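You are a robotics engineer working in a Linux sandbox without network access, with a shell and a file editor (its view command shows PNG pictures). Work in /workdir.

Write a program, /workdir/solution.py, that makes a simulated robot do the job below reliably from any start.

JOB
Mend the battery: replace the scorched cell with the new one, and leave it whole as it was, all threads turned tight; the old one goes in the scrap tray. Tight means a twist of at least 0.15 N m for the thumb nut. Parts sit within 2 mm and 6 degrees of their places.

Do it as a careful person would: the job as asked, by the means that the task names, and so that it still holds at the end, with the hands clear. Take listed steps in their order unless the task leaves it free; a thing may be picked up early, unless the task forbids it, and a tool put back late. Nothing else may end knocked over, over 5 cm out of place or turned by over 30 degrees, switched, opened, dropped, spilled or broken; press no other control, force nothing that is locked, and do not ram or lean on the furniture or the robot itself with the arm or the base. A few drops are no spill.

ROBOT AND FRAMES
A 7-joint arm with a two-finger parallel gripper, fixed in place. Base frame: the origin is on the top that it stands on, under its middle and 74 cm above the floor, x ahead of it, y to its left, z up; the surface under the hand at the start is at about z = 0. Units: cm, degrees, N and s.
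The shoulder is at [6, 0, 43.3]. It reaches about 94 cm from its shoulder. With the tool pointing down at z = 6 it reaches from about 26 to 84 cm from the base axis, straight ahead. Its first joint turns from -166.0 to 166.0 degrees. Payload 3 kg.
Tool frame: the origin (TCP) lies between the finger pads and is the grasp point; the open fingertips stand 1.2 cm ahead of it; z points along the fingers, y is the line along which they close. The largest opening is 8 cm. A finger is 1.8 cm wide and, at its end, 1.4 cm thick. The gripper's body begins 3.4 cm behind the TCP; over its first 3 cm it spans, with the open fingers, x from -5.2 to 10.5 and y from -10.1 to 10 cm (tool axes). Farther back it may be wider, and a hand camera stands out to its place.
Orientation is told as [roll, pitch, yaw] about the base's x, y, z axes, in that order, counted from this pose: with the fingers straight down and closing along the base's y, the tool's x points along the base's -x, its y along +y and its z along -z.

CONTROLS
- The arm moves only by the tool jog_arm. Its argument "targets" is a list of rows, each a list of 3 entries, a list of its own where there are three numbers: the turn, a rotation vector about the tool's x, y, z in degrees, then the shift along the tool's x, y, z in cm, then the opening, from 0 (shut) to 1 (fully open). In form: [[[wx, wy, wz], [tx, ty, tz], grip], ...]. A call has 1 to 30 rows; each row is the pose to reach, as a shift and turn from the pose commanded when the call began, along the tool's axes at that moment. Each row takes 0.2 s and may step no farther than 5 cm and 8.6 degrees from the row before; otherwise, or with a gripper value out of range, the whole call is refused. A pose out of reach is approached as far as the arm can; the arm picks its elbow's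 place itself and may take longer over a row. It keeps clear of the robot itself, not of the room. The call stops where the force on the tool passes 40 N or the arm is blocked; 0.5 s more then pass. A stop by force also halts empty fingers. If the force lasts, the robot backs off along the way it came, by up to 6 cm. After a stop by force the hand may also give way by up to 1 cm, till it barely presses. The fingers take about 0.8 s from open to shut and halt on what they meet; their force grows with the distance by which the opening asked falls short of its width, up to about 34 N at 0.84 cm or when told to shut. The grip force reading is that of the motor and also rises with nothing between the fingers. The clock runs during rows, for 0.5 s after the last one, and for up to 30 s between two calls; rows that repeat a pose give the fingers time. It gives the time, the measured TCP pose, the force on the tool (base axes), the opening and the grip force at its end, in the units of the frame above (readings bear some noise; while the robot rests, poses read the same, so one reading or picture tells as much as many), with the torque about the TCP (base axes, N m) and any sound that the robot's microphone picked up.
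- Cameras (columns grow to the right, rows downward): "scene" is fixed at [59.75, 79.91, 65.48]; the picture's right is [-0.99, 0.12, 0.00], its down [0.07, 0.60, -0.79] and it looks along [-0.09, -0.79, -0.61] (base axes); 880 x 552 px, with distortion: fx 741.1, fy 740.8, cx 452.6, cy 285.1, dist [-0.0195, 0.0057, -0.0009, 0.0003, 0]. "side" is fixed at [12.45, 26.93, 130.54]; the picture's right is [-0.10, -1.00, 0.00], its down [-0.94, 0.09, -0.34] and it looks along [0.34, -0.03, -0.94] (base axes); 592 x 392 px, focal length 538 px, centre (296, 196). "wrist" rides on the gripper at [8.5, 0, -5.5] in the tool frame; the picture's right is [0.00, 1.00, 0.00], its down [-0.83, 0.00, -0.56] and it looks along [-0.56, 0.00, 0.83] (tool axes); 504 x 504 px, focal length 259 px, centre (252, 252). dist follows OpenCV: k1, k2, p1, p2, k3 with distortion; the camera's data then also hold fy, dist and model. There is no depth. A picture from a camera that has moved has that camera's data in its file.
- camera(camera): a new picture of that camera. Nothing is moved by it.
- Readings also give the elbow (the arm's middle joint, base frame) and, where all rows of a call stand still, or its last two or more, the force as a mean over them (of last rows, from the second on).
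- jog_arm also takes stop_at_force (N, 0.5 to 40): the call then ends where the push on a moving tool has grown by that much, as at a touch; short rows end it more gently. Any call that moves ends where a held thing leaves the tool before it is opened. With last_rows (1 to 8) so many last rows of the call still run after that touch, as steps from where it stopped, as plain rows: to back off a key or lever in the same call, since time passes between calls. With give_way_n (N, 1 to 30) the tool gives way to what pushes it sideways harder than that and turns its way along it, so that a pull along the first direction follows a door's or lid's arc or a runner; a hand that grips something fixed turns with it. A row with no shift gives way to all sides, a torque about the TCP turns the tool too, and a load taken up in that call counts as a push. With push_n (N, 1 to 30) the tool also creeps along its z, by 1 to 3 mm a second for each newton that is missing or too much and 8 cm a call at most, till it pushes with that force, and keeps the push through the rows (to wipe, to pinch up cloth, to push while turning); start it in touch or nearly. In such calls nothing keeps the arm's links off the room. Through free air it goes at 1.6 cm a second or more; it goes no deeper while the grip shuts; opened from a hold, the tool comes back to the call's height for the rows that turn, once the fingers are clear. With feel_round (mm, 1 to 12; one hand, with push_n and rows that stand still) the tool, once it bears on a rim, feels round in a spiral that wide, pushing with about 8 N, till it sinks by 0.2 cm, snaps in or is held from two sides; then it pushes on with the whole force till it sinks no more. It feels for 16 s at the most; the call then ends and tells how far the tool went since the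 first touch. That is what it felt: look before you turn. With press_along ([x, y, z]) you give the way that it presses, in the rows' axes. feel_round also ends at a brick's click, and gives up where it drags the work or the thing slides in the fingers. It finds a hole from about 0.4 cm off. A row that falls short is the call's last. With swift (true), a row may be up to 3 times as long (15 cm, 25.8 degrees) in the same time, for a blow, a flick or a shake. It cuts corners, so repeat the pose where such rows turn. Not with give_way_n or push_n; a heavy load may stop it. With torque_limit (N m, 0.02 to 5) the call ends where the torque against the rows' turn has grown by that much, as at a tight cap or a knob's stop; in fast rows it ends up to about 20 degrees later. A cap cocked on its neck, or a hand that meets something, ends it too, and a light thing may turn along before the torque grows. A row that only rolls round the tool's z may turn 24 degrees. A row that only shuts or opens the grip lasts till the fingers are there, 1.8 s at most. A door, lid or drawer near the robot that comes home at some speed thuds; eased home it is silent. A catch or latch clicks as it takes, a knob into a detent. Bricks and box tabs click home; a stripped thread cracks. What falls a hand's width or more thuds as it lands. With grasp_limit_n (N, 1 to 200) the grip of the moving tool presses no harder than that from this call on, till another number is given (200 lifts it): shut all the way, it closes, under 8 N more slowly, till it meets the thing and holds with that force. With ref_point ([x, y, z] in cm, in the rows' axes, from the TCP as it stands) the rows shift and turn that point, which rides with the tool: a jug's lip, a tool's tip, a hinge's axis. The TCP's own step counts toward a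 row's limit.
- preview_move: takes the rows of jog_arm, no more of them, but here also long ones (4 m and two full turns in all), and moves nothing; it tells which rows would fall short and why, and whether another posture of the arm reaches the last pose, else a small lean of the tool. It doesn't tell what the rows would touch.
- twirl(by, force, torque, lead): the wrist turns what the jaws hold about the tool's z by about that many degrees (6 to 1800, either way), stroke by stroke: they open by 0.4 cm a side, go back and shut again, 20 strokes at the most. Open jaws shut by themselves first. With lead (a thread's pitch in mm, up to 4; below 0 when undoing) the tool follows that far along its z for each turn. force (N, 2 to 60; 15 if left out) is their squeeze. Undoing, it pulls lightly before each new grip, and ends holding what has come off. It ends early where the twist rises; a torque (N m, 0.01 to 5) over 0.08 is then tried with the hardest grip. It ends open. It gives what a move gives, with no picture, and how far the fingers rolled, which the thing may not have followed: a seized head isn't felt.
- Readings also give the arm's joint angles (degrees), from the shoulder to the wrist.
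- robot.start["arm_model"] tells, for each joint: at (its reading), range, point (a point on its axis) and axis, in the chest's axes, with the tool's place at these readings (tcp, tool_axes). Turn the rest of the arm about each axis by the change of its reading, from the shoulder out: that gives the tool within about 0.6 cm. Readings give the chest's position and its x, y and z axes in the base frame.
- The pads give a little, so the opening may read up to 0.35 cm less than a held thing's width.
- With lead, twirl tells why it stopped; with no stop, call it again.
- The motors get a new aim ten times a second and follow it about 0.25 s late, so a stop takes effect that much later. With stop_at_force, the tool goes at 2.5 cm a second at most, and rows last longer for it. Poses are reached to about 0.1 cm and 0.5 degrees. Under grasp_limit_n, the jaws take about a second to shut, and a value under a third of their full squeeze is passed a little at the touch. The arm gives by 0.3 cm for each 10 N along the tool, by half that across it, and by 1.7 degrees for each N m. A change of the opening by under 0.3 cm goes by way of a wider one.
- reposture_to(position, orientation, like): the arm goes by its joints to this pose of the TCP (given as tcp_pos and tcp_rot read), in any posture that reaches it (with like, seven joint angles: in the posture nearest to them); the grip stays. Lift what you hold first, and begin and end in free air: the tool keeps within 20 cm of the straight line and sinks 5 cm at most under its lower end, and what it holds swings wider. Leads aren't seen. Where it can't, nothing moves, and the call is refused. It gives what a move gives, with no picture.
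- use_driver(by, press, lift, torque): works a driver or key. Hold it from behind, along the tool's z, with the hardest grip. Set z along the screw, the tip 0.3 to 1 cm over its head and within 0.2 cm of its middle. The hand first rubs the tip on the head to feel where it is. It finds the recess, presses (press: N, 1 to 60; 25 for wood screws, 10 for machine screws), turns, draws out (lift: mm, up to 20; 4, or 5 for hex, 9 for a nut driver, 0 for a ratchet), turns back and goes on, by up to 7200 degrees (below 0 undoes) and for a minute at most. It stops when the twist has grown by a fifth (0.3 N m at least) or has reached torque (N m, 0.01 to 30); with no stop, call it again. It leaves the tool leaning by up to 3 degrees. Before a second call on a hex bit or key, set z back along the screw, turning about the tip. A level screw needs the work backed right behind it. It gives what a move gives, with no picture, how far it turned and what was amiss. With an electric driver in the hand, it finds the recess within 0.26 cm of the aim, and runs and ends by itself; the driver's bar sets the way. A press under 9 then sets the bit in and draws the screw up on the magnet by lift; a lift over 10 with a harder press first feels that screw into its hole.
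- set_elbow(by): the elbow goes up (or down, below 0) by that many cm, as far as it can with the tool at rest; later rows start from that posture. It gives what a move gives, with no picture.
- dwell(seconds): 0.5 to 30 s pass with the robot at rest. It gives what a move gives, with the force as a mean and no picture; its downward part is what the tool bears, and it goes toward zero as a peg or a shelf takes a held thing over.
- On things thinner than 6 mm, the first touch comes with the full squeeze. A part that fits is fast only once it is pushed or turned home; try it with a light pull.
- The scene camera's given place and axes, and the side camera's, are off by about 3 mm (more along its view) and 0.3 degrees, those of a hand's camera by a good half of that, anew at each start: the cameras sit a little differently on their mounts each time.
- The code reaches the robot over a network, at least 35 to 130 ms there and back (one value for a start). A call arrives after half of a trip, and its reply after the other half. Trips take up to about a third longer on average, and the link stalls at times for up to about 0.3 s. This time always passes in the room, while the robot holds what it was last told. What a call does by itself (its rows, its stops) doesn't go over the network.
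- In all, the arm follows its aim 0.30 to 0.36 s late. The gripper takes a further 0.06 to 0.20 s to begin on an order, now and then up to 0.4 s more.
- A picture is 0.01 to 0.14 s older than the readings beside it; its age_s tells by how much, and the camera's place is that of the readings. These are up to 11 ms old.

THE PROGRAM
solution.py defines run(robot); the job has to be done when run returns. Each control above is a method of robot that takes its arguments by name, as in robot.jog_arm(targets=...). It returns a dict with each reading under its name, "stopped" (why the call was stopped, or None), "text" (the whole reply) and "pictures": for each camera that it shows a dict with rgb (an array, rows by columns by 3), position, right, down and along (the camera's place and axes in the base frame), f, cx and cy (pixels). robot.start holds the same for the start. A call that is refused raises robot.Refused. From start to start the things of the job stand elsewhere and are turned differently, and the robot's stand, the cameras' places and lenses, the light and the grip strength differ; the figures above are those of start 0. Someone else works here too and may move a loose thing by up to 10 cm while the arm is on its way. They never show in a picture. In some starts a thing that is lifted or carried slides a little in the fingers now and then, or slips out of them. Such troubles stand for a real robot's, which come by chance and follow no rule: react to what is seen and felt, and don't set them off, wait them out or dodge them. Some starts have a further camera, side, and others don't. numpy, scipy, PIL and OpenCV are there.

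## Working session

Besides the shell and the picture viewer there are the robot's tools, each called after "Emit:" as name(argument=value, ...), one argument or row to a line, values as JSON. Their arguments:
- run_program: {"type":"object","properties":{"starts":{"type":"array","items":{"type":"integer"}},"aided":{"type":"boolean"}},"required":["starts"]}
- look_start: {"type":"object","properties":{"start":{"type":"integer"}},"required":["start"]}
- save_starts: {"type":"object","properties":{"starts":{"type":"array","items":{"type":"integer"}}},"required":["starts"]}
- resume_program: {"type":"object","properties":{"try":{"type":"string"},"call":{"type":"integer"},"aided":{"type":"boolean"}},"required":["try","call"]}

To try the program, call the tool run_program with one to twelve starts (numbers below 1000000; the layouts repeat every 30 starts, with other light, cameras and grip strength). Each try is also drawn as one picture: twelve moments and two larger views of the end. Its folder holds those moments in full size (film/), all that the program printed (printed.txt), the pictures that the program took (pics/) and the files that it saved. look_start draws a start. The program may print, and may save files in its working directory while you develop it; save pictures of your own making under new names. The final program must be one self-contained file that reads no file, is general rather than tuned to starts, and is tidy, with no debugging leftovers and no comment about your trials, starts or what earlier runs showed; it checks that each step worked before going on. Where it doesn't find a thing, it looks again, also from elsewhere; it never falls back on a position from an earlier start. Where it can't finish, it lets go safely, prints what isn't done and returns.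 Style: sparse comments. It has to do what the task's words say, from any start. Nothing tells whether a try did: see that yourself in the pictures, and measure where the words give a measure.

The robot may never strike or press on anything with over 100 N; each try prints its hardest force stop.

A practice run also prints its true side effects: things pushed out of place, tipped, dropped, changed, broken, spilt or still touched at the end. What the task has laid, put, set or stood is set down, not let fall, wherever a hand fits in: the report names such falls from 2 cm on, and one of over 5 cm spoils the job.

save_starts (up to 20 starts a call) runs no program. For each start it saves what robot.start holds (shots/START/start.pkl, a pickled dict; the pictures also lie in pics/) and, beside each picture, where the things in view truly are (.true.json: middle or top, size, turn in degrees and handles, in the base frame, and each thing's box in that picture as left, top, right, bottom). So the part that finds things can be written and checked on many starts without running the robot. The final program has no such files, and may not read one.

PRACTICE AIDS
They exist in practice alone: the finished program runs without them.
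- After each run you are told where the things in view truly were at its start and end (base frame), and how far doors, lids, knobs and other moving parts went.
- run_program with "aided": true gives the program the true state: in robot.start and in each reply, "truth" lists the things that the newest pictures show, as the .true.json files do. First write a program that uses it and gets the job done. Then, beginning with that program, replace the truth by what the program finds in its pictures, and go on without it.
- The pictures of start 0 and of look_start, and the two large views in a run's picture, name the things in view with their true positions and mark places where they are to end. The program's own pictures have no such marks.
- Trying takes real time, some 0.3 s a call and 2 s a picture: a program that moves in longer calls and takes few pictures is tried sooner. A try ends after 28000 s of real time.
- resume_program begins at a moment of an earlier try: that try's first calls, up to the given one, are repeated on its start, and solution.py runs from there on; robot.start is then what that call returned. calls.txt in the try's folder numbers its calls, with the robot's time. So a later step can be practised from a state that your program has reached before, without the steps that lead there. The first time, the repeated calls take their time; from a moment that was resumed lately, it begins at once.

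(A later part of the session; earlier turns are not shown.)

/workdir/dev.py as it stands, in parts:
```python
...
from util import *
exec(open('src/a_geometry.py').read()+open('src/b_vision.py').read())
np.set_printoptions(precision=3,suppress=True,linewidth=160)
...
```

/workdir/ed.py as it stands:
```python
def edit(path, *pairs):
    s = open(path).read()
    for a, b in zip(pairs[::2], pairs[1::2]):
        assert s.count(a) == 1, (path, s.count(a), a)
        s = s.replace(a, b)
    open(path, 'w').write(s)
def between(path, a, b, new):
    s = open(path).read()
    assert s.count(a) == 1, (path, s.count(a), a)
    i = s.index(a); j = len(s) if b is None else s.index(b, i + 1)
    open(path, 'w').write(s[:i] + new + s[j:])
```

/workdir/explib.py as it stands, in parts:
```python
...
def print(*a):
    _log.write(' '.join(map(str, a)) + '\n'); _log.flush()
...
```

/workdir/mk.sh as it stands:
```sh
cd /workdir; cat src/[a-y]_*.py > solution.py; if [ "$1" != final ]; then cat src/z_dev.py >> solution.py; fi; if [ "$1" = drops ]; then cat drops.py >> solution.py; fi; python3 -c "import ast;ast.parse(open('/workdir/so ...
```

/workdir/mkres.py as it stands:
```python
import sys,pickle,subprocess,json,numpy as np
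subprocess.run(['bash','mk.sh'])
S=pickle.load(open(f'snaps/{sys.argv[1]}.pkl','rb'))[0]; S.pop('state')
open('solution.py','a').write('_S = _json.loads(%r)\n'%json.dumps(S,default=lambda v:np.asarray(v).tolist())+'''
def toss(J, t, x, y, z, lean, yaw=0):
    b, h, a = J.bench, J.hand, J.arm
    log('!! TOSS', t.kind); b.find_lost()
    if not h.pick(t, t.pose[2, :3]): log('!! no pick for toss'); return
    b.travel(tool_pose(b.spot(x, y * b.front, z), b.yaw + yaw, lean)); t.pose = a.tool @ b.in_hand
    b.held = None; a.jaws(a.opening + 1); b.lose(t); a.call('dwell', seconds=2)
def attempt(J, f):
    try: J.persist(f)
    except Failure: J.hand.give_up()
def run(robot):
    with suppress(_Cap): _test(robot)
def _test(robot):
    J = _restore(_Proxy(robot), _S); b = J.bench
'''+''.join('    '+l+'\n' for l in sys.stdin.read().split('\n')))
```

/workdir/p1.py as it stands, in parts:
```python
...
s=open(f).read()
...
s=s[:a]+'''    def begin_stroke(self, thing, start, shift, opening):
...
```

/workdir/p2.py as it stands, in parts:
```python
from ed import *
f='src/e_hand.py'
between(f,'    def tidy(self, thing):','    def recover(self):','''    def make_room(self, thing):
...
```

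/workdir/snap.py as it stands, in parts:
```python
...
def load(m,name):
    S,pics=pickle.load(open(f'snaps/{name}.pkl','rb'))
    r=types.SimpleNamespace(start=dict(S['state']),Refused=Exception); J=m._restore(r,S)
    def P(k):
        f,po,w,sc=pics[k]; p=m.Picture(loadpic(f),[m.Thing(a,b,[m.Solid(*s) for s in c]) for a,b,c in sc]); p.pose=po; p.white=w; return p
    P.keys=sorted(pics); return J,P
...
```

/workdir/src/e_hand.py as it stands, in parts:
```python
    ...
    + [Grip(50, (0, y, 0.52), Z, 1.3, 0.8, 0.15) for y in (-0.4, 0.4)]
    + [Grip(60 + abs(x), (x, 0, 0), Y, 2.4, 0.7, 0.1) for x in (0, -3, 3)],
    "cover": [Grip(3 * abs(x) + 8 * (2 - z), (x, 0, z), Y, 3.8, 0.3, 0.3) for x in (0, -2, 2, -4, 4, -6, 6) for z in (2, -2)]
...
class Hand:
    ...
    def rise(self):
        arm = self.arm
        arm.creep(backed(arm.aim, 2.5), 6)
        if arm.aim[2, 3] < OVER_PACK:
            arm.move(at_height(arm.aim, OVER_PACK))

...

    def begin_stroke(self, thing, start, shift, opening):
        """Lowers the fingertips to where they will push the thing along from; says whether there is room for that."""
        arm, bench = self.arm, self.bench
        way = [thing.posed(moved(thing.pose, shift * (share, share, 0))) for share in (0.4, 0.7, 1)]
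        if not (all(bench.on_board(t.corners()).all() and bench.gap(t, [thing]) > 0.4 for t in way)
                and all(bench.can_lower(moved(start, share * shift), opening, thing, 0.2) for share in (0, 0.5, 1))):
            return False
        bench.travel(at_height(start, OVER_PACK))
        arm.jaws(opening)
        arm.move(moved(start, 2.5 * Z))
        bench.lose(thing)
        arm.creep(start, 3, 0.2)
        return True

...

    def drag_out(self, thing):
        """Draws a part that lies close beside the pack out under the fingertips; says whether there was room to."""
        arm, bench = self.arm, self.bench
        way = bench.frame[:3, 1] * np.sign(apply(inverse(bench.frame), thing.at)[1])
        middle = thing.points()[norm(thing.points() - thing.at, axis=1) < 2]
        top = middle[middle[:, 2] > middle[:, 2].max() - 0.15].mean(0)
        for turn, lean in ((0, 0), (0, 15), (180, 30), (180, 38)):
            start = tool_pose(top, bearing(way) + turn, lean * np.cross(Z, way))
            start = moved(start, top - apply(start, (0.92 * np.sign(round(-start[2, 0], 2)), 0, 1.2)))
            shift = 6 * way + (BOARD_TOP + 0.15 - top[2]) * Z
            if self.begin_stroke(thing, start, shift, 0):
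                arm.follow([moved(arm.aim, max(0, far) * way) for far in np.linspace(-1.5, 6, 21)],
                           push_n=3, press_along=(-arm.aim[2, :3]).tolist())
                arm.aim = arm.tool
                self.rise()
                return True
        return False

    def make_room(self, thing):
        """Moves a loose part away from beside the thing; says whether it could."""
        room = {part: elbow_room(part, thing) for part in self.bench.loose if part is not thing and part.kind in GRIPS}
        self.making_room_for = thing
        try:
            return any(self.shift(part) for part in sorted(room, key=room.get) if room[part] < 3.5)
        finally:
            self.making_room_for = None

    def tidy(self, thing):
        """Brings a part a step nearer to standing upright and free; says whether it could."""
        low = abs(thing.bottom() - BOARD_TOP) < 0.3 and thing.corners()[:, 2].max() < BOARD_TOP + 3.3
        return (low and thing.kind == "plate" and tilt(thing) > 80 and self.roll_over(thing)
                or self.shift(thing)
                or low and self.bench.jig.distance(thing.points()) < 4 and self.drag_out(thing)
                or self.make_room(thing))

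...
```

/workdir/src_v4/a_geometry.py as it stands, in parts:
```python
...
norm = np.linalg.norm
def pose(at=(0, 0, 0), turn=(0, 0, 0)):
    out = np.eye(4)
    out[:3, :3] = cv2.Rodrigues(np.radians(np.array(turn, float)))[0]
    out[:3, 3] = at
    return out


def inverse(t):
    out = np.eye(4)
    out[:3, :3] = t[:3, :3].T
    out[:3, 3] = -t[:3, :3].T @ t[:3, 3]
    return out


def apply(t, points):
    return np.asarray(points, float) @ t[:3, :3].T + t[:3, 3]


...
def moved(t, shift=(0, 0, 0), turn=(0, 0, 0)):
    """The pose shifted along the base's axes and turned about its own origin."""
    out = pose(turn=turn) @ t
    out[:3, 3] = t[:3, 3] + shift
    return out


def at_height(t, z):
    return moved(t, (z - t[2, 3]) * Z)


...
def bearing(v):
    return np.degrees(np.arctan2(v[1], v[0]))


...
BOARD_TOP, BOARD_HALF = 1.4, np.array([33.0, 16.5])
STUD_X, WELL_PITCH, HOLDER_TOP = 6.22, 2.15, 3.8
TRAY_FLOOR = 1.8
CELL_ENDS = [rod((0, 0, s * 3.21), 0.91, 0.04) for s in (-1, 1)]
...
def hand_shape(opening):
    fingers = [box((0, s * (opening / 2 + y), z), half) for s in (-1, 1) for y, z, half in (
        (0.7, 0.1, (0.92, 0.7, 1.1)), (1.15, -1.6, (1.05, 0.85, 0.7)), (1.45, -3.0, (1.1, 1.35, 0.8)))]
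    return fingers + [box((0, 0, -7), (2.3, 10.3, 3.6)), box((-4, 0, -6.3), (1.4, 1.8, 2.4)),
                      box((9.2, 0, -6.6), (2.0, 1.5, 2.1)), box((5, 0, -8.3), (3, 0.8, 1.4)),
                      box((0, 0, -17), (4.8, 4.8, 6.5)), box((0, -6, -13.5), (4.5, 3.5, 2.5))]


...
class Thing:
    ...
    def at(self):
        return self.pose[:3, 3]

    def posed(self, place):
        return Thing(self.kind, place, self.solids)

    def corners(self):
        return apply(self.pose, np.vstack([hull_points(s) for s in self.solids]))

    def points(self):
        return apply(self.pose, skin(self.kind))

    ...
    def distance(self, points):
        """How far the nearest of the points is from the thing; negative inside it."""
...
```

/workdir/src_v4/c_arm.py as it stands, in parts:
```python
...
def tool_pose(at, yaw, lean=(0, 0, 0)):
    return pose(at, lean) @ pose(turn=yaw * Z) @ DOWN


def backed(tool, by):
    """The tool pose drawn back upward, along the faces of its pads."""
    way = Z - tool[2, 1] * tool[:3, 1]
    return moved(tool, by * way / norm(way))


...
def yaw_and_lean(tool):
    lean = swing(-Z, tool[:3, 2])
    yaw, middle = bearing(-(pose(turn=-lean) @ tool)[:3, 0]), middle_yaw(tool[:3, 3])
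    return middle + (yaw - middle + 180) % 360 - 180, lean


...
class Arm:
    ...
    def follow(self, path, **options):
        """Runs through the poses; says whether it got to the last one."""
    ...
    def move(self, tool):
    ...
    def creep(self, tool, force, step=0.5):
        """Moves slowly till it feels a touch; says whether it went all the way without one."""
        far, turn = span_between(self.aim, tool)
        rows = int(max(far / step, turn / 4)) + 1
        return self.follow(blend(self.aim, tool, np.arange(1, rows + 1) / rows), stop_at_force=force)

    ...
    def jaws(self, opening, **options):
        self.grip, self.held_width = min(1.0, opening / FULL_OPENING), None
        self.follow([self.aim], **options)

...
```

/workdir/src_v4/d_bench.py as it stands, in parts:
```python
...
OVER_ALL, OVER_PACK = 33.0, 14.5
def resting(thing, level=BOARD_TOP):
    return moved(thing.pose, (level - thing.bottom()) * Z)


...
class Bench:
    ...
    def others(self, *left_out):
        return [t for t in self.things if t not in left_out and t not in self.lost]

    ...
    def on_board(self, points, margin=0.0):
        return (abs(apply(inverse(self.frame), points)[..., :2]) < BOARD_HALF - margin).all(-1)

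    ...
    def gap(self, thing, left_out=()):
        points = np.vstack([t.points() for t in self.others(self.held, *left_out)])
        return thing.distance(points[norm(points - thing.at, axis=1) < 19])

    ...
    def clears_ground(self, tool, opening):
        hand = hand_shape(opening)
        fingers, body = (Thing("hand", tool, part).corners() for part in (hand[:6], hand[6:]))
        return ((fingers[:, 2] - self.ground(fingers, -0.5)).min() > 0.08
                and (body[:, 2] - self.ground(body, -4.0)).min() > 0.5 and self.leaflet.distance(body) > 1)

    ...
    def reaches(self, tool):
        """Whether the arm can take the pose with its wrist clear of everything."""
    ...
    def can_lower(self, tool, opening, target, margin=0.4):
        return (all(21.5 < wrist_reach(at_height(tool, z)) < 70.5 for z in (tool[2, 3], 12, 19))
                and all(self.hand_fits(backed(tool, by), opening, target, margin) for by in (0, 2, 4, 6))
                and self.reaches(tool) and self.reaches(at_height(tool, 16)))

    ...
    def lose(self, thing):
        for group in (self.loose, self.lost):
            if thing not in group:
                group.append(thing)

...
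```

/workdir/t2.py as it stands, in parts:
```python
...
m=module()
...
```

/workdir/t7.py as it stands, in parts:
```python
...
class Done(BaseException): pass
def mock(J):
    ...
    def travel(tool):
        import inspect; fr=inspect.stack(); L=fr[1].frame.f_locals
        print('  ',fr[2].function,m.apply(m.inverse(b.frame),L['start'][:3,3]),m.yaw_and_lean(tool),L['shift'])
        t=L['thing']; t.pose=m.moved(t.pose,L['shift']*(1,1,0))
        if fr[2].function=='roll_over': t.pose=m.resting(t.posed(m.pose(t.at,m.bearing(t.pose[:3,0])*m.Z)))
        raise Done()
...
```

```bash
cd /workdir && cat > p3.py <<'E'
from ed import *
f='src/e_hand.py'
between(f,'    def drag_out(self, thing):','    def make_room(self','''    def drag_out(self, thing):
        """Draws a part that lies beside the pack out under the fingertips; says whether there was room to."""
        arm, bench = self.arm, self.bench
        out = bench.frame[:3, 1] * np.sign(apply(inverse(bench.frame), thing.at)[1])
        middle = thing.points()[norm(thing.points() - thing.at, axis=1) < 2]
        top = middle[middle[:, 2] > middle[:, 2].max() - 0.15].mean(0)
        for far, aside, (turn, lean) in itertools.product((9, 7, 4), (0, 30, -30, 60, -60, 85, -85),
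                                                          ((0, 0), (0, 15), (180, 30), (180, 38))):
            way = apply(pose(turn=aside * Z), out)
            start = tool_pose(top, bearing(out) + turn, lean * np.cross(Z, out))
            start = start @ pose((0.92 * np.sign(round(start[2, 0], 2)), 0, -1.2))
            if self.begin_stroke(thing, start, far * way + (BOARD_TOP + 0.15 - top[2]) * Z, 0):
                arm.follow([moved(arm.aim, max(0, by) * way) for by in np.linspace(-0.3 * far, far, 21)],
                           push_n=3, press_along=(-arm.aim[2, :3]).tolist())
                arm.aim = arm.tool
                self.rise()
                return True
        return False

''')
edit(f,'for x in (0, -3, 3)]','for x in (0, -3, 3, -6, 6)]','jig.distance(thing.points()) < 4','jig.distance(thing.points()) < 8')
E
python3 p3.py; bash mk.sh; python3 t7.py; grep -n "camera" runs/020_start8/log.txt | tail -5; tail -5 runs/020_start22/log.txt; grep -n "FOUND\|!!" runs/020_start{0,8,22}/log.txt | cut -c1-150 | head -30; for s in t0 t8 t22; do python3 -c "
import pickle;S,p=pickle.load(open('snaps/$s.pkl','rb'));print(max(p),S['state']['time'],S['lost'])"; done
```

```text
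t0 new cell [64.99 31.29  2.31] yaw 53.4 up [ 0.6  0.8 -0. ] [13.1   0.66  2.31] 1.0 1.400079490045029
  shift cover [0. 0. 1.] 0 -> [-12.    13.5    4.65] 45.03270698826615
   1.9 s
  shift new cell [ 1.  0. -0.] 0.0 -> [16.   10.5   2.31] 135.03855155953784
   1.3 s
  shift new cell [0. 0. 1.] 0.0 -> [16.   10.5   4.65] 135.03270698817863
   0.4 s
  ok
t8 plate [67.2  18.11  2.54] yaw 64.3 up [-0.85  0.41 -0.33] [ 5.35 -5.27  2.54] 1.0 1.3999765326005444
   drag_out [ 5.23 -4.36  5.04] (np.float64(-44.92695386080197), array([10.59, 10.62, -0.  ])) [ 2.34 -8.69 -2.09]
   0.7 s
  shift plate [-0.   -0.91  0.42] 40 -> [20.  13.5  2.5] 45.07304629346249
   3.6 s
  shift plate [0. 0. 1.] 40 -> [20.   13.5   1.53] -134.92695386080206
   0.2 s
  ok
t22 plate [54.33 32.94  2.66] yaw 44.0 up [ 0.02 -0.04 -1.  ] [-3.27  4.43  2.66] 1.0 1.440977520574572
  shift cover [0. 0. 1.] 0 -> [-24.     7.5    4.65] 134.904632455766
   2.0 s
   drag_out [-3.5   3.53  4.16] (np.float64(134.90463245576603), array([-10.62, -10.59,   0.  ])) [-6.35  6.37 -1.21]
   0.8 s
   roll_over [-3.23 16.03  2.8 ] (np.float64(-46.01505268781921), array([-0., -0.,  0.])) [ 5.21 -5.4   1.7 ]
   0.0 s
  ok
705 refit/tidy/shift/park/set_down/let_go/rise/move jog_a t 1283.6 [41.04, 28.17, 14.43] [0.1, -0.5, 45.0] op 5.02 Fz 0.5 j [11, -14, 14] 
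   !! Failure the plate does not stay in its place
706 give_up/recover/rise/creep jog_a t 1285.5 [40.99, 28.21, 16.93] [0.1, -0.5, 44.9] op 5.02 Fz 0.0 j [13, -12, 18] 
707 give_up/move jog_a t 1287.4 [41.07, 28.48, 28.12] [0.1, -0.5, 45.0] op 5.02 Fz 0.0 j [19, 1, 35] 
END cpu 93.094380554
runs/020_start0/log.txt:277:   !! PROVOKED plate 1
runs/020_start0/log.txt:279:   !! Setback it slipped out of the fingers
runs/020_start0/log.txt:315:   # search FOUND plate [50.23 27.    1.53] yaw 51.7 up [0. 0. 1.] cpu 4.2
runs/020_start0/log.txt:418:   # search FOUND old cell [44.17  2.98  2.71] yaw -103.6 up [-0.24 -0.97 -0.  ] cpu 1.4
runs/020_start0/log.txt:456:   !! PROVOKED new cell 1
runs/020_start0/log.txt:458:   !! Setback it slipped out of the fingers
runs/020_start0/log.txt:497:   # search FOUND new cell [64.99 31.29  2.31] yaw 53.4 up [ 0.6  0.8 -0. ] cpu 1.8
runs/020_start0/log.txt:925:   !! Setback it slipped out of the fingers
runs/020_start0/log.txt:955:   # search FOUND cover [57.83 42.56  4.65] yaw 44.3 up [0. 0. 1.] cpu 4.2
runs/020_start0/log.txt:1585:   !! Failure the new cell does not stay in its place
runs/020_start8/log.txt:281:   !! PROVOKED plate 1
runs/020_start8/log.txt:283:   !! Setback it slipped out of the fingers
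runs/020_start8/log.txt:317:   # search FOUND plate [67.2  18.11  2.54] yaw 64.3 up [-0.85  0.41 -0.33] cpu 4.1
runs/020_start8/log.txt:424:   # search FOUND old cell [47.78 -0.47  2.71] yaw -105.8 up [-0.27 -0.96 -0.  ] cpu 1.5
runs/020_start8/log.txt:493:   !! Failure the hand cannot get at the plate
runs/020_start22/log.txt:281:   !! Setback it slipped out of the fingers
runs/020_start22/log.txt:318:   # search FOUND plate [44.63 21.04  1.53] yaw 44.7 up [0. 0. 1.] cpu 3.9
runs/020_start22/log.txt:414:   # search FOUND old cell [69.39 27.27  5.05] yaw -28.7 up [0. 0. 1.] cpu 1.5
runs/020_start22/log.txt:452:   !! PROVOKED new cell 1
runs/020_start22/log.txt:454:   !! Setback it slipped out of the fingers
runs/020_start22/log.txt:486:   # search FOUND new cell [54.76 33.25  4.65] yaw 7.5 up [-0. -0.  1.] cpu 1.5
runs/020_start22/log.txt:589:   !! PROVOKED plate 2
runs/020_start22/log.txt:591:   !! Setback it slipped out of the fingers
runs/020_start22/log.txt:625:   # search FOUND plate [54.33 32.94  2.66] yaw 44.0 up [ 0.02 -0.04 -1.  ] cpu 3.9
runs/020_start22/log.txt:716:   !! Setback it slipped out of the fingers
runs/020_start22/log.txt:745:   # search FOUND cover [41.27 27.87  4.65] yaw 45.0 up [-0.  0.  1.] cpu 4.2
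runs/020_start22/log.txt:1381:   !! Failure the plate does not stay in its place
281 739.8 []
170 589.7 []
361 869.1 []
```

```bash
cd /workdir && python3 mkres.py t22 <<< "attempt(J, lambda: J.refit(J.plate))"; sed -n '360,364p' runs/020_start22/calls.txt | cut -c1-150; sed -n '169,173p' runs/020_start8/calls.txt | cut -c1-150
```

```text
360 869.1 s jog_arm
361 869.2 s camera
362 877.8 s jog_arm
363 879.5 s jog_arm
364 879.6 s camera
169 589.7 s jog_arm
170 589.8 s camera
171 599.0 s jog_arm
172 601.2 s jog_arm
173 603.0 s jog_arm
```

Emit:
resume_program(
  try="020_start22",
  call=361,
  aided=true,
)

```text
start 22: the program ran to its end; ended at 1341 s after 254 calls; force stops 0; side effects: none; picture: runs/021_start22/film.png
truly, at the start (base frame, cm): new cell middle [46.5, 32.4, 4.7], turned 83.0 degrees; pack cover middle [59.8, 32.2, 7.0], turned -135.0 degrees; thumb nut middle [64.1, 36.6, 11.0], turned -135.0 degrees; thumb nut middle [55.4, 27.8, 11.0], turned -135.0 degrees; pack scrap top [69.2, 27.4, 1.8], turned -126.0 degrees; leaflet middle [79.5, 12.4, 13.3], turned -135.0 degrees; cell holder middle [59.8, 32.2, 6.3], turned -135.0 degrees; scrap tray middle [69.2, 27.4, 2.7], turned -126.0 degrees; grey work board middle [59.8, 32.2, 1.4], turned -135.0 degrees
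truly, at the end (base frame, cm): battery cell middle [62.7, 35.2, 5.1], turned -135.0 degrees; battery cell middle [61.2, 33.7, 5.1], turned -135.0 degrees; new cell middle [59.7, 32.1, 5.1], turned 12.0 degrees; battery cell middle [58.1, 30.6, 5.1], turned -133.0 degrees; battery cell middle [56.7, 29.1, 5.1], turned -135.0 degrees; contact plate middle [53.8, 33.7, 2.1], turned -135.0 degrees; pack cover middle [37.4, 20.5, 4.6], turned 135.0 degrees; thumb nut middle [50.5, 18.6, 2.1], turned 41.0 degrees; thumb nut middle [55.5, 19.5, 2.1], turned 130.0 degrees; scorched cell middle [69.3, 27.3, 5.1], turned -125.0 degrees; pack scrap top [69.1, 27.4, 1.8], turned -126.0 degrees; cell holder middle [59.7, 32.2, 6.3], turned -135.0 degrees; grey work board middle [59.7, 32.2, 1.4], turned -135.0 degrees; scrap tray middle [69.1, 27.4, 2.7], turned -126.0 degrees; leaflet middle [79.5, 12.4, 13.3], turned -135.0 degrees
```

```bash
cd /workdir && grep -n "drag_out\|roll_over\|FOUND\|!!\|TRUTH contact" runs/021_start22/log.txt | grep -v "travel\|rise" | cut -c1-260 | head -70
```

```text
9:   TRUTH contact plate [54.3, 33.0, 2.1] yaw -136.0 tilt 180
79:32 _test/refit/tidy/drag_out/begin_stroke/jaws jog_a t 921.0 [54.88, 32.1, 14.46] [0.0, 15.0, 135.0] op 0.03 Fz 0.7 j [5, -37, 31] 
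80:33 _test/refit/tidy/drag_out/begin_stroke/move jog_a t 922.7 [54.75, 32.07, 6.54] [0.0, 15.0, 135.0] op 0.03 Fz 0.8 j [2, -41, 25] 
81:34 _test/refit/tidy/drag_out/begin_stroke/creep jog_a t 926.0 [54.87, 32.21, 4.13] [0.0, 15.0, 135.0] op 0.03 Fz -0.1 j [0, -40, 23] 
82:35 _test/refit/tidy/drag_out jog_a t 930.9 [48.52, 38.64, 2.81] [0.0, 15.0, 135.0] op 0.03 Fz 0.2 j [1, -41, 24] 
88:   TRUTH contact plate [54.1, 33.2, 2.1] yaw -136.0 tilt 180
114:   # search FOUND plate [54.13 33.16  2.57] yaw 43.9 up [-0. -0. -1.] cpu 3.4
117:58 _test/refit/tidy/drag_out/begin_stroke/jaws jog_a t 970.2 [54.59, 32.62, 14.41] [-0.1, 14.9, 134.6] op 0.01 Fz -0.1 j [12, -42, 33] 
118:59 _test/refit/tidy/drag_out/begin_stroke/move jog_a t 971.9 [54.53, 32.58, 6.67] [-0.1, 14.9, 134.6] op 0.01 Fz 0.1 j [8, -48, 28] 
119:60 _test/refit/tidy/drag_out/begin_stroke/creep jog_a t 975.4 [54.54, 32.76, 4.1] [-0.1, 14.9, 134.6] op 0.01 Fz 1.0 j [6, -49, 26] stopped in row 13
120:61 _test/refit/tidy/drag_out jog_a t 980.3 [48.35, 38.98, 2.83] [-0.1, 15.0, 134.6] op 0.01 Fz 3.6 j [8, -49, 28] 
153:   # search FOUND plate [54.11 33.23  2.57] yaw 43.9 up [-0. -0. -1.] cpu 3.4
156:86 _test/refit/tidy/drag_out/begin_stroke/jaws jog_a t 1023.0 [54.54, 32.92, 14.37] [-0.1, 15.2, 134.9] op 0.01 Fz -0.3 j [-9, -22, 27] 
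157:87 _test/refit/tidy/drag_out/begin_stroke/move jog_a t 1024.7 [54.6, 32.72, 6.36] [-0.1, 15.2, 134.9] op 0.01 Fz 0.3 j [-10, -24, 20] 
158:88 _test/refit/tidy/drag_out/begin_stroke/creep jog_a t 1028.2 [54.57, 32.8, 4.12] [-0.1, 15.2, 134.9] op 0.01 Fz 0.6 j [-10, -24, 19] stopped in row 13
159:89 _test/refit/tidy/drag_out jog_a t 1033.1 [48.24, 39.06, 2.8] [-0.1, 15.2, 134.9] op 0.01 Fz 4.7 j [-9, -24, 21] 
165:   TRUTH contact plate [54.0, 33.4, 2.1] yaw -136.0 tilt 180
191:   # search FOUND plate [54.02 33.35  2.57] yaw 43.8 up [-0. -0. -1.] cpu 3.4
194:112 _test/refit/tidy/drag_out/begin_stroke/jaws jog_a t 1072.9 [54.43, 33.01, 14.4] [0.0, 14.7, 135.0] op 0.0 Fz -0.2 j [-2, -29, 29] 
195:113 _test/refit/tidy/drag_out/begin_stroke/move jog_a t 1074.6 [54.42, 33.02, 6.39] [0.0, 14.7, 135.0] op 0.0 Fz 0.0 j [-4, -32, 23] 
196:114 _test/refit/tidy/drag_out/begin_stroke/creep jog_a t 1077.9 [54.34, 32.98, 4.11] [0.0, 14.7, 135.0] op 0.0 Fz 0.9 j [-6, -30, 20] stopped in row 13
197:115 _test/refit/tidy/drag_out jog_a t 1082.8 [48.13, 39.28, 2.81] [0.0, 14.8, 134.9] op 0.0 Fz 7.2 j [-5, -30, 22] 
228:   # search FOUND plate [54.04 33.37  2.57] yaw 43.8 up [-0. -0. -1.] cpu 3.3
231:138 _test/refit/tidy/drag_out/begin_stroke/jaws jog_a t 1121.1 [54.5, 32.99, 14.52] [0.1, 15.1, 134.9] op 0.0 Fz -0.4 j [4, -35, 31] 
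232:139 _test/refit/tidy/drag_out/begin_stroke/move jog_a t 1122.8 [54.32, 33.07, 6.55] [0.1, 15.1, 134.9] op 0.0 Fz -0.5 j [1, -39, 25] 
233:140 _test/refit/tidy/drag_out/begin_stroke/creep jog_a t 1126.3 [54.44, 32.92, 4.12] [0.1, 15.1, 134.9] op 0.0 Fz -0.1 j [-1, -38, 23] stopped in row 13
234:141 _test/refit/tidy/drag_out jog_a t 1131.2 [48.18, 39.32, 2.84] [0.0, 15.2, 134.8] op 0.0 Fz 6.9 j [0, -38, 24] 
265:   # search FOUND plate [53.98 33.46  2.57] yaw 44.0 up [-0. -0. -1.] cpu 3.2
268:164 _test/refit/tidy/drag_out/begin_stroke/jaws jog_a t 1169.4 [54.44, 32.92, 14.45] [-0.2, 14.8, 135.1] op 0.0 Fz -0.2 j [11, -41, 32] 
269:165 _test/refit/tidy/drag_out/begin_stroke/move jog_a t 1171.1 [54.47, 32.97, 6.53] [-0.2, 14.8, 135.1] op 0.0 Fz -0.2 j [6, -46, 27] 
270:166 _test/refit/tidy/drag_out/begin_stroke/creep jog_a t 1174.4 [54.34, 33.06, 4.1] [-0.2, 14.8, 135.1] op 0.0 Fz 2.5 j [5, -47, 25] 
271:167 _test/refit/tidy/drag_out jog_a t 1179.3 [48.05, 39.28, 2.83] [-0.1, 15.1, 135.0] op 0.0 Fz 7.2 j [6, -48, 27] 
305:   # search FOUND plate [54.   33.45  2.57] yaw 44.7 up [-0. -0. -1.] cpu 3.0
308:193 _test/refit/tidy/drag_out/begin_stroke/jaws jog_a t 1222.2 [54.42, 33.0, 14.44] [-0.3, 15.1, 134.6] op 0.0 Fz -0.9 j [4, -36, 30] 
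309:194 _test/refit/tidy/drag_out/begin_stroke/move jog_a t 1223.9 [54.44, 33.12, 6.55] [-0.3, 15.1, 134.6] op 0.0 Fz -0.8 j [1, -40, 25] 
310:195 _test/refit/tidy/drag_out/begin_stroke/creep jog_a t 1227.4 [54.41, 33.05, 4.12] [-0.3, 15.1, 134.6] op 0.0 Fz -0.2 j [0, -40, 23] stopped in row 13
311:196 _test/refit/tidy/drag_out jog_a t 1232.3 [48.21, 39.3, 2.84] [-0.3, 15.2, 134.5] op 0.0 Fz 4.3 j [1, -41, 25] 
317:   TRUTH contact plate [53.9, 33.6, 2.1] yaw -135.0 tilt 180
343:   # search FOUND plate [53.99 33.52  2.57] yaw 44.6 up [-0. -0. -1.] cpu 3.1
346:219 _test/refit/tidy/drag_out/begin_stroke/jaws jog_a t 1272.0 [54.39, 33.24, 14.27] [0.1, 14.8, 135.1] op 0.0 Fz 0.4 j [13, -42, 34] 
347:220 _test/refit/tidy/drag_out/begin_stroke/move jog_a t 1273.7 [54.2, 33.18, 6.26] [0.1, 14.8, 135.1] op 0.0 Fz 0.6 j [8, -48, 28] 
348:221 _test/refit/tidy/drag_out/begin_stroke/creep jog_a t 1277.1 [54.34, 33.26, 4.11] [0.1, 14.8, 135.2] op 0.0 Fz 0.8 j [7, -49, 27] stopped in row 13
349:222 _test/refit/tidy/drag_out jog_a t 1282.0 [48.11, 39.6, 2.84] [0.0, 15.0, 135.1] op 0.0 Fz 4.9 j [8, -49, 29] 
382:   # search FOUND plate [53.97 33.52  2.57] yaw 44.5 up [-0. -0. -1.] cpu 3.3
385:247 _test/refit/tidy/drag_out/begin_stroke/jaws jog_a t 1324.8 [54.33, 32.99, 14.5] [0.0, 15.0, 135.0] op 0.0 Fz -0.6 j [-6, -26, 28] 
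386:248 _test/refit/tidy/drag_out/begin_stroke/move jog_a t 1326.5 [54.34, 32.97, 6.57] [0.0, 15.1, 135.0] op 0.0 Fz 0.0 j [-7, -28, 22] 
387:249 _test/refit/tidy/drag_out/begin_stroke/creep jog_a t 1329.8 [54.38, 33.0, 4.12] [0.0, 15.0, 135.0] op 0.0 Fz 1.4 j [-7, -28, 20] 
388:250 _test/refit/tidy/drag_out jog_a t 1334.7 [48.1, 39.22, 2.83] [0.0, 15.1, 134.9] op 0.0 Fz 7.5 j [-6, -28, 22] 
391:   !! Failure the plate does not stay in its place
```

```bash
cd /workdir && cat > p4.py <<'E'
from ed import *
f='src/e_hand.py'
between(f,'    def begin_stroke(','    def make_room(self','''    def push(self, thing, tool, opening, shifts):
        """Lowers the fingertips behind the thing and moves them through the shifts; says whether there is room to."""
        arm, bench = self.arm, self.bench
        ahead = shifts[-1] * (1, 1, 0)
        while Thing("hand", tool, hand_shape(opening)[:6]).distance(thing.points()) < 0.4:
            tool = moved(tool, -0.1 * ahead / norm(ahead))
        pushed = [thing.posed(moved(thing.pose, share * ahead)) for share in (0.25, 0.5, 0.75, 1)]
        room = min(0.5, bench.gap(thing, [thing]) - 0.1)
        if not (all(bench.on_board(t.corners()).all() and bench.gap(t, [thing]) > room for t in pushed) and all(
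                bench.can_lower(moved(tool, share * shifts[-1]), opening, thing, 0.2) for share in np.linspace(0, 1, 5))):
            return False
        bench.travel(at_height(tool, OVER_PACK))
        arm.jaws(opening)
        arm.move(moved(tool, 3 * Z))
        bench.lose(thing)
        if any(arm.creep(tool, 4) for _ in range(2)):
            for shift in shifts:
                arm.creep(moved(tool, shift), 4, 0.3)
        self.rise()
        return True

    def roll_over(self, plate):
        """Rolls the overturned plate face up, with a rising push on a long edge; says whether there is room to."""
        across, low = np.cross(Z, plate.pose[:3, 0]), at_height(plate.pose, BOARD_TOP + 1.4)[:3, 3]
        return any(self.push(plate, tool_pose(low, bearing(way) + turn), 4.5, [3 * way + 1.2 * Z, 7.5 * way + 1.7 * Z])
                   for way in (across, -across) if way @ plate.pose[:3, 2] < 0.3 for turn in (0, 180))

    def push_out(self, thing):
        """Pushes a part that lies beside the pack away from it; says whether there is room to."""
        bench = self.bench
        along, out = (bench.frame[:3, :2] * np.sign(apply(inverse(bench.frame), thing.at)[:2])).T
        ways = [np.cos(aside) * out + np.sin(aside) * along for aside in np.radians((0, 30, -30, 60, -60, 88, -88))]
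        heights = [z + 1.2 for z in (BOARD_TOP + 0.2, 2.9) if z < thing.corners()[:, 2].max() - 0.4]
        tools = [tool_pose((*thing.at[:2], z), bearing(out) + turn, lean * np.cross(Z, out))
                 for z in heights for turn, lean in ((0, 0), (0, 15), (180, 30), (180, 38))]
        return any(self.push(thing, tool, 0, [far * way]) for far in (9, 5) for way in ways for tool in tools)

''')
edit(f,'self.drag_out(thing)','self.push_out(thing)')
edit('t7.py',"L['start'][:3,3]","L['tool'][:3,3]","m.yaw_and_lean(tool),L['shift'])","m.yaw_and_lean(tool),L['ahead']@b.frame[:3,:3])","L['shift']*(1,1,0)","L['ahead']","print('  ',fr[2].function","print('  ',fr[3].function","if fr[2].function","if fr[3].function")
E
python3 p4.py; bash mk.sh; python3 t7.py
```

```text
t0 new cell [64.99 31.29  2.31] yaw 53.4 up [ 0.6  0.8 -0. ] [13.1   0.66  2.31] 1.0 1.400079490045029
  shift cover [0. 0. 1.] 0 -> [-12.    13.5    4.65] 45.03270698826615
   2.1 s
  shift new cell [ 1.  0. -0.] 0.0 -> [16.   10.5   2.31] 135.03855155953784
   1.2 s
  shift new cell [0. 0. 1.] 0.0 -> [16.   10.5   4.65] 135.03270698817863
   0.3 s
  ok
t8 plate [67.2  18.11  2.54] yaw 64.3 up [-0.85  0.41 -0.33] [ 5.35 -5.27  2.54] 1.0 1.3999765326005444
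   push_out [-0.45 -5.06  4.1 ] (np.float64(-44.926953860802), array([-0., -0.,  0.])) [ 5.   -0.17  0.  ]
   2.8 s
   push_out [17.84 -5.18  2.8 ] (np.float64(-44.92695386080197), array([-0., -0.,  0.])) [-8.99 -0.31  0.  ]
   1.6 s
  shift new cell [0. 0. 1.] 0.0 -> [-16.     3.     4.65] 45.073046139198006
   4.4 s
   push_out [-4.45 -5.55  4.1 ] (np.float64(-44.926953860802), array([-0., -0.,  0.])) [ 8.99 -0.31  0.  ]
   1.7 s
   push_out [17.84 -5.81  2.8 ] (np.float64(-44.92695386080197), array([-0., -0.,  0.])) [-8.99 -0.31  0.  ]
   1.6 s
   push_out [ 1.35 -3.48  4.1 ] (np.float64(-44.92695386080197), array([10.59, 10.62, -0.  ])) [ 0. -5.  0.]
   2.1 s
t22 plate [54.33 32.94  2.66] yaw 44.0 up [ 0.02 -0.04 -1.  ] [-3.27  4.43  2.66] 1.0 1.440977520574572
  shift cover [0. 0. 1.] 0 -> [-24.     7.5    4.65] 134.904632455766
   3.0 s
  FAIL
```

```bash
cd /workdir && cat > p5.py <<'E'
from ed import *
f='src/e_hand.py'
between(f,'        ways = [np.cos(aside)','    def make_room(self','''        ways = [np.cos(aside) * out + np.sin(aside) * along for aside in np.radians((0, 30, -30, 60, 88))]
        heights = [z for z in (BOARD_TOP + 0.2, JIG_TOP + 0.25) if z < thing.corners()[:, 2].max() - 0.4]
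        tools = [tool_pose(thing.at, bearing(out) + turn, lean * np.cross(Z, out)) @ pose(-1.2 * Z)
                 for turn, lean in ((0, 0), (0, 12), (0, 23), (180, 30), (180, 38))]
        tools = [resting(Thing("hand", tool, hand_shape(0)[:6]), z) for z in heights for tool in tools]
        return any(self.push(thing, tool, 0, [far * way]) for way in ways for far in (9, 5) for tool in tools)

''')
edit('src/a_geometry.py','STUD_X, WELL_PITCH, HOLDER_TOP = 6.22, 2.15, 3.8\nTRAY_FLOOR = 1.8','STUD_X, WELL_PITCH = 6.22, 2.15\nJIG_TOP, TRAY_FLOOR = 2.64, 1.8')
E
python3 p5.py; grep -n HOLDER_TOP src/*.py; bash mk.sh; python3 t7.py
```

```text
t0 new cell [64.99 31.29  2.31] yaw 53.4 up [ 0.6  0.8 -0. ] [13.1   0.66  2.31] 1.0 1.400079490045029
  shift cover [0. 0. 1.] 0 -> [-12.    13.5    4.65] 45.03270698826615
   2.1 s
  shift new cell [ 1.  0. -0.] 0.0 -> [16.   10.5   2.31] 135.03855155953784
   1.2 s
  shift new cell [0. 0. 1.] 0.0 -> [16.   10.5   4.65] 135.03270698817863
   0.3 s
  ok
t8 plate [67.2  18.11  2.54] yaw 64.3 up [-0.85  0.41 -0.33] [ 5.35 -5.27  2.54] 1.0 1.3999765326005444
   push_out [-3.55 -5.42  3.06] (np.float64(-44.926953860802), array([16.24, 16.28, -0.  ])) [ 5.   -0.17  0.  ]
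   2.6 s
   push_out [10.35 -2.31  3.06] (np.float64(-44.926953860802), array([16.24, 16.28, -0.  ])) [ 0. -5.  0.]
   0.8 s
  FAIL
t22 plate [54.33 32.94  2.66] yaw 44.0 up [ 0.02 -0.04 -1.  ] [-3.27  4.43  2.66] 1.0 1.440977520574572
  shift cover [0. 0. 1.] 0 -> [-24.     7.5    4.65] 134.904632455766
   2.8 s
  FAIL
```

```bash
cd /workdir && cat > t8.py <<'E'
from t7 import *
J,P=load(m,'t22'); b=J.bench; t=J.plate; b.lost=[]; mock(J); h=J.hand
h.tidy(t)
def why(tool,op,t):
    hs=m.hand_shape(op); o=[]
    for by in (0,2,4,6):
        T=m.backed(tool,by)
        for nm,part in (('fing',hs[:6]),('body',hs[6:])):
            H=m.Thing('hand',T,part); d,k=min((H.distance(x.points()),x.kind) for x in b.others(t))
            if d<0.4: o.append('%s/%s@%d %.2f'%(nm,k,by,d))
    return o[:3],b.clears_ground(tool,op),b.reaches(tool)
def push(thing,tool,opening,shifts):
    ahead=shifts[-1]*(1,1,0)
    while m.Thing("hand", tool, m.hand_shape(opening)[:6]).distance(thing.points()) < 0.4: tool=m.moved(tool,-0.1*ahead/m.norm(ahead))
    pushed=[thing.posed(m.moved(thing.pose,s*ahead)) for s in (.25,.5,.75,1)]
    if m.norm(ahead)<8: print(ahead@b.frame[:3,:3],m.apply(m.inverse(b.frame),tool[:3,3]),'%.0f'%m.norm(m.yaw_and_lean(tool)[1]),np.array([b.gap(x,[thing]) for x in pushed]),why(tool,opening,thing),why(m.moved(tool,shifts[-1]),opening,thing))
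h.push=push; print(b.gap(t,[t])); h.push_out(t)
E
python3 t8.py | cut -c1-250
```

```text
  shift cover [0. 0. 1.] 0 -> [-24.     7.5    4.65] 134.904632455766
0.3607024024854468
[0. 5. 0.] [-3.27  1.83  2.8 ] 0 [1.61 2.86 4.11 5.36] (['fing/holder@0 -0.63', 'body/cell@0 -1.38', 'fing/holder@2 -0.20'], np.True_, True) (['body/cell@0 -0.47'], np.True_, True)
[0. 5. 0.] [-3.27  1.88  2.97] 12 [1.61 2.86 4.11 5.36] (['fing/holder@0 -0.63', 'body/cell@0 -0.46', 'fing/holder@2 -0.06'], np.True_, True) ([], np.True_, True)
[0. 5. 0.] [-3.27  1.9   3.06] 23 [1.61 2.86 4.11 5.36] (['fing/holder@0 -0.63', 'body/cell@0 0.24', 'fing/cell@2 -0.22'], np.True_, True) ([], np.True_, True)
[0. 5. 0.] [-3.27  1.83  3.1 ] 30 [1.61 2.86 4.11 5.36] (['fing/holder@0 -0.63', 'body/cell@0 -0.14', 'fing/cell@2 -0.23'], np.False_, False) ([], np.False_, False)
[0. 5. 0.] [-3.27  1.67  3.11] 38 [1.61 2.86 4.11 5.36] (['fing/holder@0 -0.63', 'body/cell@0 0.28', 'fing/cell@2 -0.36'], np.False_, False) ([], np.False_, False)
[-2.5   4.33  0.  ] [-1.77  1.84  2.8 ] 0 [1.44 2.52 3.6  4.69] (['fing/holder@0 -0.67', 'body/cell@0 -1.37', 'fing/holder@2 -0.20'], np.True_, True) (['body/cell@0 0.12'], np.True_, True)
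[-2.5   4.33  0.  ] [-1.62  1.83  2.97] 12 [1.44 2.52 3.6  4.69] (['fing/holder@0 -0.63', 'body/cell@0 -0.52', 'fing/cell@2 -0.12'], np.True_, True) (['body/holder@0 0.36', 'body/holder@2 0.36'], np.True_, True)
[-2.5   4.33  0.  ] [-1.52  1.87  3.06] 23 [1.44 2.52 3.6  4.69] (['fing/jig@0 -0.68', 'body/cell@0 0.21', 'fing/cell@2 -0.25'], np.True_, True) ([], np.True_, True)
[-2.5   4.33  0.  ] [-1.42  1.83  3.1 ] 30 [1.44 2.52 3.6  4.69] (['fing/jig@0 -0.62', 'body/cell@0 -0.14', 'fing/cell@2 -0.23'], np.False_, False) ([], np.False_, False)
[-2.5   4.33  0.  ] [-1.27  1.71  3.11] 38 [1.44 2.52 3.6  4.69] (['fing/holder@0 -0.68', 'body/cell@0 0.30', 'fing/cell@2 -0.33'], np.False_, False) ([], np.False_, False)
[2.5  4.33 0.  ] [-4.77  1.84  2.8 ] 0 [1.44 2.53 3.6  4.69] (['fing/jig@0 -0.66', 'body/cell@0 -1.37', 'fing/holder@2 -0.20'], np.True_, True) (['body/cell@0 0.12'], np.True_, True)
[2.5  4.33 0.  ] [-4.87  1.91  2.97] 12 [1.44 2.53 3.6  4.69] (['fing/holder@0 -0.67', 'body/cell@0 -0.43', 'fing/holder@2 -0.06'], np.True_, True) ([], np.True_, True)
[2.5  4.33 0.  ] [-5.02  1.87  3.06] 23 [1.44 2.53 3.6  4.69] (['fing/holder@0 -0.63', 'body/cell@0 0.21', 'fing/cell@2 -0.25'], np.True_, True) ([], np.True_, True)
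[2.5  4.33 0.  ] [-5.07  1.92  3.1 ] 30 [1.44 2.53 3.6  4.69] (['fing/holder@0 -0.68', 'body/holder@0 -0.60', 'fing/cell@2 -0.18'], np.False_, False) ([], np.False_, False)
[2.5  4.33 0.  ] [-5.27  1.71  3.11] 38 [1.44 2.53 3.6  4.69] (['fing/jig@0 -0.61', 'body/holder@0 -0.13', 'fing/cell@2 -0.33'], np.False_, False) ([], np.False_, False)
[-4.33  2.5   0.  ] [1.32 1.78 2.8 ] 0 [0.99 1.61 2.24 2.86] (['fing/jig@0 -0.63', 'body/cell@0 -1.43', 'fing/cell@2 -0.23'], np.True_, True) ([], np.True_, True)
[-4.33  2.5   0.  ] [1.67 1.83 2.97] 12 [0.99 1.61 2.24 2.86] (['fing/holder@0 -0.61', 'body/cell@0 -0.51', 'fing/cell@2 -0.11'], np.True_, True) ([], np.True_, True)
[-4.33  2.5   0.  ] [2.01 1.85 3.06] 23 [0.99 1.61 2.24 2.86] (['fing/holder@0 -0.66', 'body/cell@0 0.19', 'fing/cell@2 -0.16'], np.True_, True) (['fing/jig@0 0.28'], np.True_, True)
[-4.33  2.5   0.  ] [2.27 1.83 3.1 ] 30 [0.99 1.61 2.24 2.86] (['fing/holder@0 -0.67', 'body/cell@0 -0.14', 'fing/cell@2 -0.16'], np.False_, False) (['fing/jig@0 0.21'], np.False_, False)
[-4.33  2.5   0.  ] [2.62 1.77 3.11] 38 [0.99 1.61 2.24 2.86] (['fing/jig@0 -0.69', 'body/cell@0 0.34', 'fing/cell@2 -0.28'], np.False_, False) (['fing/jig@0 0.10'], np.False_, False)
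[-5.    0.17  0.  ] [5.42 4.13 2.8 ] 0 [0.4  0.45 0.49 0.53] (['body/holder@0 -0.27'], np.True_, True) ([], np.True_, True)
[-5.    0.17  0.  ] [5.42 4.38 2.97] 12 [0.4  0.45 0.49 0.53] (['body/holder@0 -0.18'], np.True_, True) ([], np.True_, True)
[-5.    0.17  0.  ] [5.42 4.6  3.06] 23 [0.4  0.45 0.49 0.53] (['body/holder@0 -0.37'], np.True_, True) ([], np.True_, True)
[-5.    0.17  0.  ] [5.42 4.73 3.1 ] 30 [0.4  0.45 0.49 0.53] ([], np.False_, False) ([], np.False_, False)
[-5.    0.17  0.  ] [5.42 4.87 3.11] 38 [0.4  0.45 0.49 0.53] ([], np.False_, False) ([], np.False_, False)
```

```bash
cd /workdir && python3 - <<'E'
from ed import *
edit('src/e_hand.py','((0, 0), (0, 12), (0, 23), (180, 30), (180, 38))','((180, 0), (0, 0), (180, 20), (0, 25), (0, 38))')
E
bash mk.sh; python3 t7.py
```

```text
t0 new cell [64.99 31.29  2.31] yaw 53.4 up [ 0.6  0.8 -0. ] [13.1   0.66  2.31] 1.0 1.400079490045029
  shift cover [0. 0. 1.] 0 -> [-12.    13.5    4.65] 45.03270698826615
   2.1 s
  shift new cell [ 1.  0. -0.] 0.0 -> [16.   10.5   2.31] 135.03855155953784
   1.2 s
  shift new cell [0. 0. 1.] 0.0 -> [16.   10.5   4.65] 135.03270698817863
   0.3 s
  ok
t8 plate [67.2  18.11  2.54] yaw 64.3 up [-0.85  0.41 -0.33] [ 5.35 -5.27  2.54] 1.0 1.3999765326005444
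   push_out [ 1.88 -3.68  4.33] (np.float64(135.07304613919803), array([14.12, 14.16, -0.  ])) [ 4.33 -2.5   0.  ]
   2.0 s
  shift plate [-0.   -0.94 -0.33] 50 -> [-22.     3.     2.54] 50.30251457333279
   5.7 s
  shift plate [-0.   -0.91  0.42] 40 -> [22.  12.   2.5] -134.92695370653752
   4.0 s
  shift plate [-0.   -0.34  0.94] 40 -> [20.  12.   1.9] -134.92695379043994
   0.3 s
  shift plate [0. 0. 1.] 0 -> [18.   12.    1.53] 45.07304613919787
   0.2 s
  ok
t22 plate [54.33 32.94  2.66] yaw 44.0 up [ 0.02 -0.04 -1.  ] [-3.27  4.43  2.66] 1.0 1.440977520574572
  shift cover [0. 0. 1.] 0 -> [-24.     7.5    4.65] 134.904632455766
   2.8 s
   push_out [5.42 4.87 3.11] (np.float64(134.90463245576603), array([-26.91, -26.83,   0.  ])) [-8.99  0.31  0.  ]
   1.8 s
  shift plate [-0.01  0.04 -1.  ] 0 -> [-6.   13.5   2.62] 44.887598692417754
   0.5 s
   roll_over [-6.  16.1  2.8] (np.float64(-45.112401307582246), array([-0., -0.,  0.])) [-0.  -7.5  0. ]
   0.1 s
  ok
```

```bash
cd /workdir && python3 mkres.py t22 <<< "attempt(J, lambda: J.refit(J.plate))"
```

```text
(no output)
```

Emit:
resume_program(
  try="020_start22",
  call=361,
  aided=true,
)

```text
start 22: the program ran to its end; ended at 1719 s after 557 calls; force stops 0; side effects: none; picture: runs/022_start22/film.png
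truly, at the start (base frame, cm): new cell middle [46.5, 32.4, 4.7], turned 83.0 degrees; pack cover middle [59.8, 32.2, 7.0], turned -135.0 degrees; thumb nut middle [64.1, 36.6, 11.0], turned -135.0 degrees; thumb nut middle [55.4, 27.8, 11.0], turned -135.0 degrees; pack scrap top [69.2, 27.4, 1.8], turned -126.0 degrees; leaflet middle [79.5, 12.4, 13.3], turned -135.0 degrees; cell holder middle [59.8, 32.2, 6.3], turned -135.0 degrees; scrap tray middle [69.2, 27.4, 2.7], turned -126.0 degrees; grey work board middle [59.8, 32.2, 1.4], turned -135.0 degrees
truly, at the end (base frame, cm): battery cell middle [62.7, 35.2, 5.1], turned -135.0 degrees; battery cell middle [61.2, 33.7, 5.1], turned -135.0 degrees; new cell middle [59.7, 32.1, 5.1], turned 12.0 degrees; battery cell middle [58.1, 30.6, 5.1], turned -133.0 degrees; battery cell middle [56.7, 29.1, 5.1], turned -135.0 degrees; contact plate middle [48.7, 26.7, 2.1], turned -135.0 degrees; pack cover middle [37.4, 20.6, 4.6], turned 135.0 degrees; thumb nut middle [50.5, 18.6, 2.1], turned 41.0 degrees; thumb nut middle [55.6, 19.5, 2.1], turned 130.0 degrees; scorched cell middle [69.3, 27.3, 5.1], turned -125.0 degrees; pack scrap top [69.1, 27.4, 1.8], turned -126.0 degrees; cell holder middle [59.7, 32.2, 6.3], turned -135.0 degrees; grey work board middle [59.7, 32.2, 1.4], turned -135.0 degrees; scrap tray middle [69.1, 27.4, 2.7], turned -126.0 degrees; leaflet middle [79.5, 12.4, 13.3], turned -135.0 degrees
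```

```bash
cd /workdir && grep -n "push\|FOUND\|!!\|TRUTH contact\|# take\|seated" runs/022_start22/log.txt | grep -v "travel\|rise" | cut -c1-230 | head -70
```

```text
9:   TRUTH contact plate [54.3, 33.0, 2.1] yaw -136.0 tilt 180
27:   # take cover [55.84 38.96  4.65] yaw 44.3 up [ 0. -0.  1.] in hand [-0.01 -0.06  2.27] [ 0.41 -0.07  0.  ] cpu 0.1
79:32 _test/refit/tidy/push_out/push/jaws jog_a t 923.3 [60.34, 39.34, 14.52] [0.0, 37.9, 134.6] op 0.0 Fz -0.1 j [-9, -44, 48] 
80:33 _test/refit/tidy/push_out/push/move jog_a t 925.2 [60.31, 39.32, 6.01] [0.0, 37.9, 134.6] op 0.0 Fz 0.3 j [-11, -44, 43] 
81:34 _test/refit/tidy/push_out/push/creep jog_a t 927.3 [60.3, 39.29, 3.06] [0.0, 37.9, 134.6] op 0.0 Fz 0.8 j [-11, -44, 43] 
82:35 _test/refit/tidy/push_out/push/creep jog_a t 932.2 [55.92, 35.16, 3.07] [0.0, 37.9, 134.6] op 0.0 Fz 0.0 j [-14, -49, 36] 
83:36 _test/refit/tidy/push_out/push/creep jog_a t 934.9 [53.69, 33.23, 3.1] [0.0, 37.9, 134.6] op 0.0 Fz -0.5 j [-15, -52, 34] 
89:   TRUTH contact plate [48.2, 27.2, 2.1] yaw -135.0 tilt 180
115:   # search FOUND plate [48.25 27.13  2.57] yaw 44.8 up [-0. -0. -1.] cpu 3.6
132:   !! Setback the fingers did not close on it
174:   # search FOUND plate [48.27 27.1   2.57] yaw 44.7 up [ 0. -0. -1.] cpu 3.4
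189:   !! Setback the fingers did not close on it
221:   # search FOUND plate [48.27 27.13  2.57] yaw 44.8 up [ 0. -0. -1.] cpu 3.6
237:   !! Setback the fingers did not close on it
278:   # search FOUND plate [48.32 27.1   2.57] yaw 44.7 up [ 0. -0. -1.] cpu 3.3
292:   !! Setback the fingers did not close on it
304:   TRUTH contact plate [48.4, 27.1, 2.1] yaw -135.0 tilt 180
332:   # search FOUND plate [48.38 27.01  2.57] yaw 44.7 up [ 0. -0. -1.] cpu 3.4
350:   !! Setback the fingers did not close on it
380:   # search FOUND plate [48.44 26.96  2.57] yaw 44.8 up [ 0. -0. -1.] cpu 3.5
395:   !! Setback the fingers did not close on it
407:   TRUTH contact plate [48.5, 26.9, 2.1] yaw -135.0 tilt 180
436:   # search FOUND plate [48.49 26.88  2.57] yaw 44.6 up [ 0. -0. -1.] cpu 3.4
453:   !! Setback the fingers did not close on it
495:   # search FOUND plate [48.52 26.85  2.57] yaw 45.0 up [ 0. -0. -1.] cpu 3.3
510:   !! Setback the fingers did not close on it
552:   # search FOUND plate [48.59 26.74  2.57] yaw 44.9 up [ 0. -0. -1.] cpu 3.4
567:   !! Setback the fingers did not close on it
607:   # search FOUND plate [48.62 26.72  2.57] yaw 44.9 up [-0. -0. -1.] cpu 3.3
623:   !! Setback the fingers did not close on it
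635:   TRUTH contact plate [48.6, 26.7, 2.1] yaw -135.0 tilt 180
664:   # search FOUND plate [48.67 26.66  2.57] yaw 45.1 up [-0. -0. -1.] cpu 3.4
682:   !! Setback the fingers did not close on it
721:   # search FOUND plate [48.67 26.67  2.57] yaw 45.0 up [-0. -0. -1.] cpu 3.1
739:   !! Setback the fingers did not close on it
740:   !! Failure the fingers did not close on it
```

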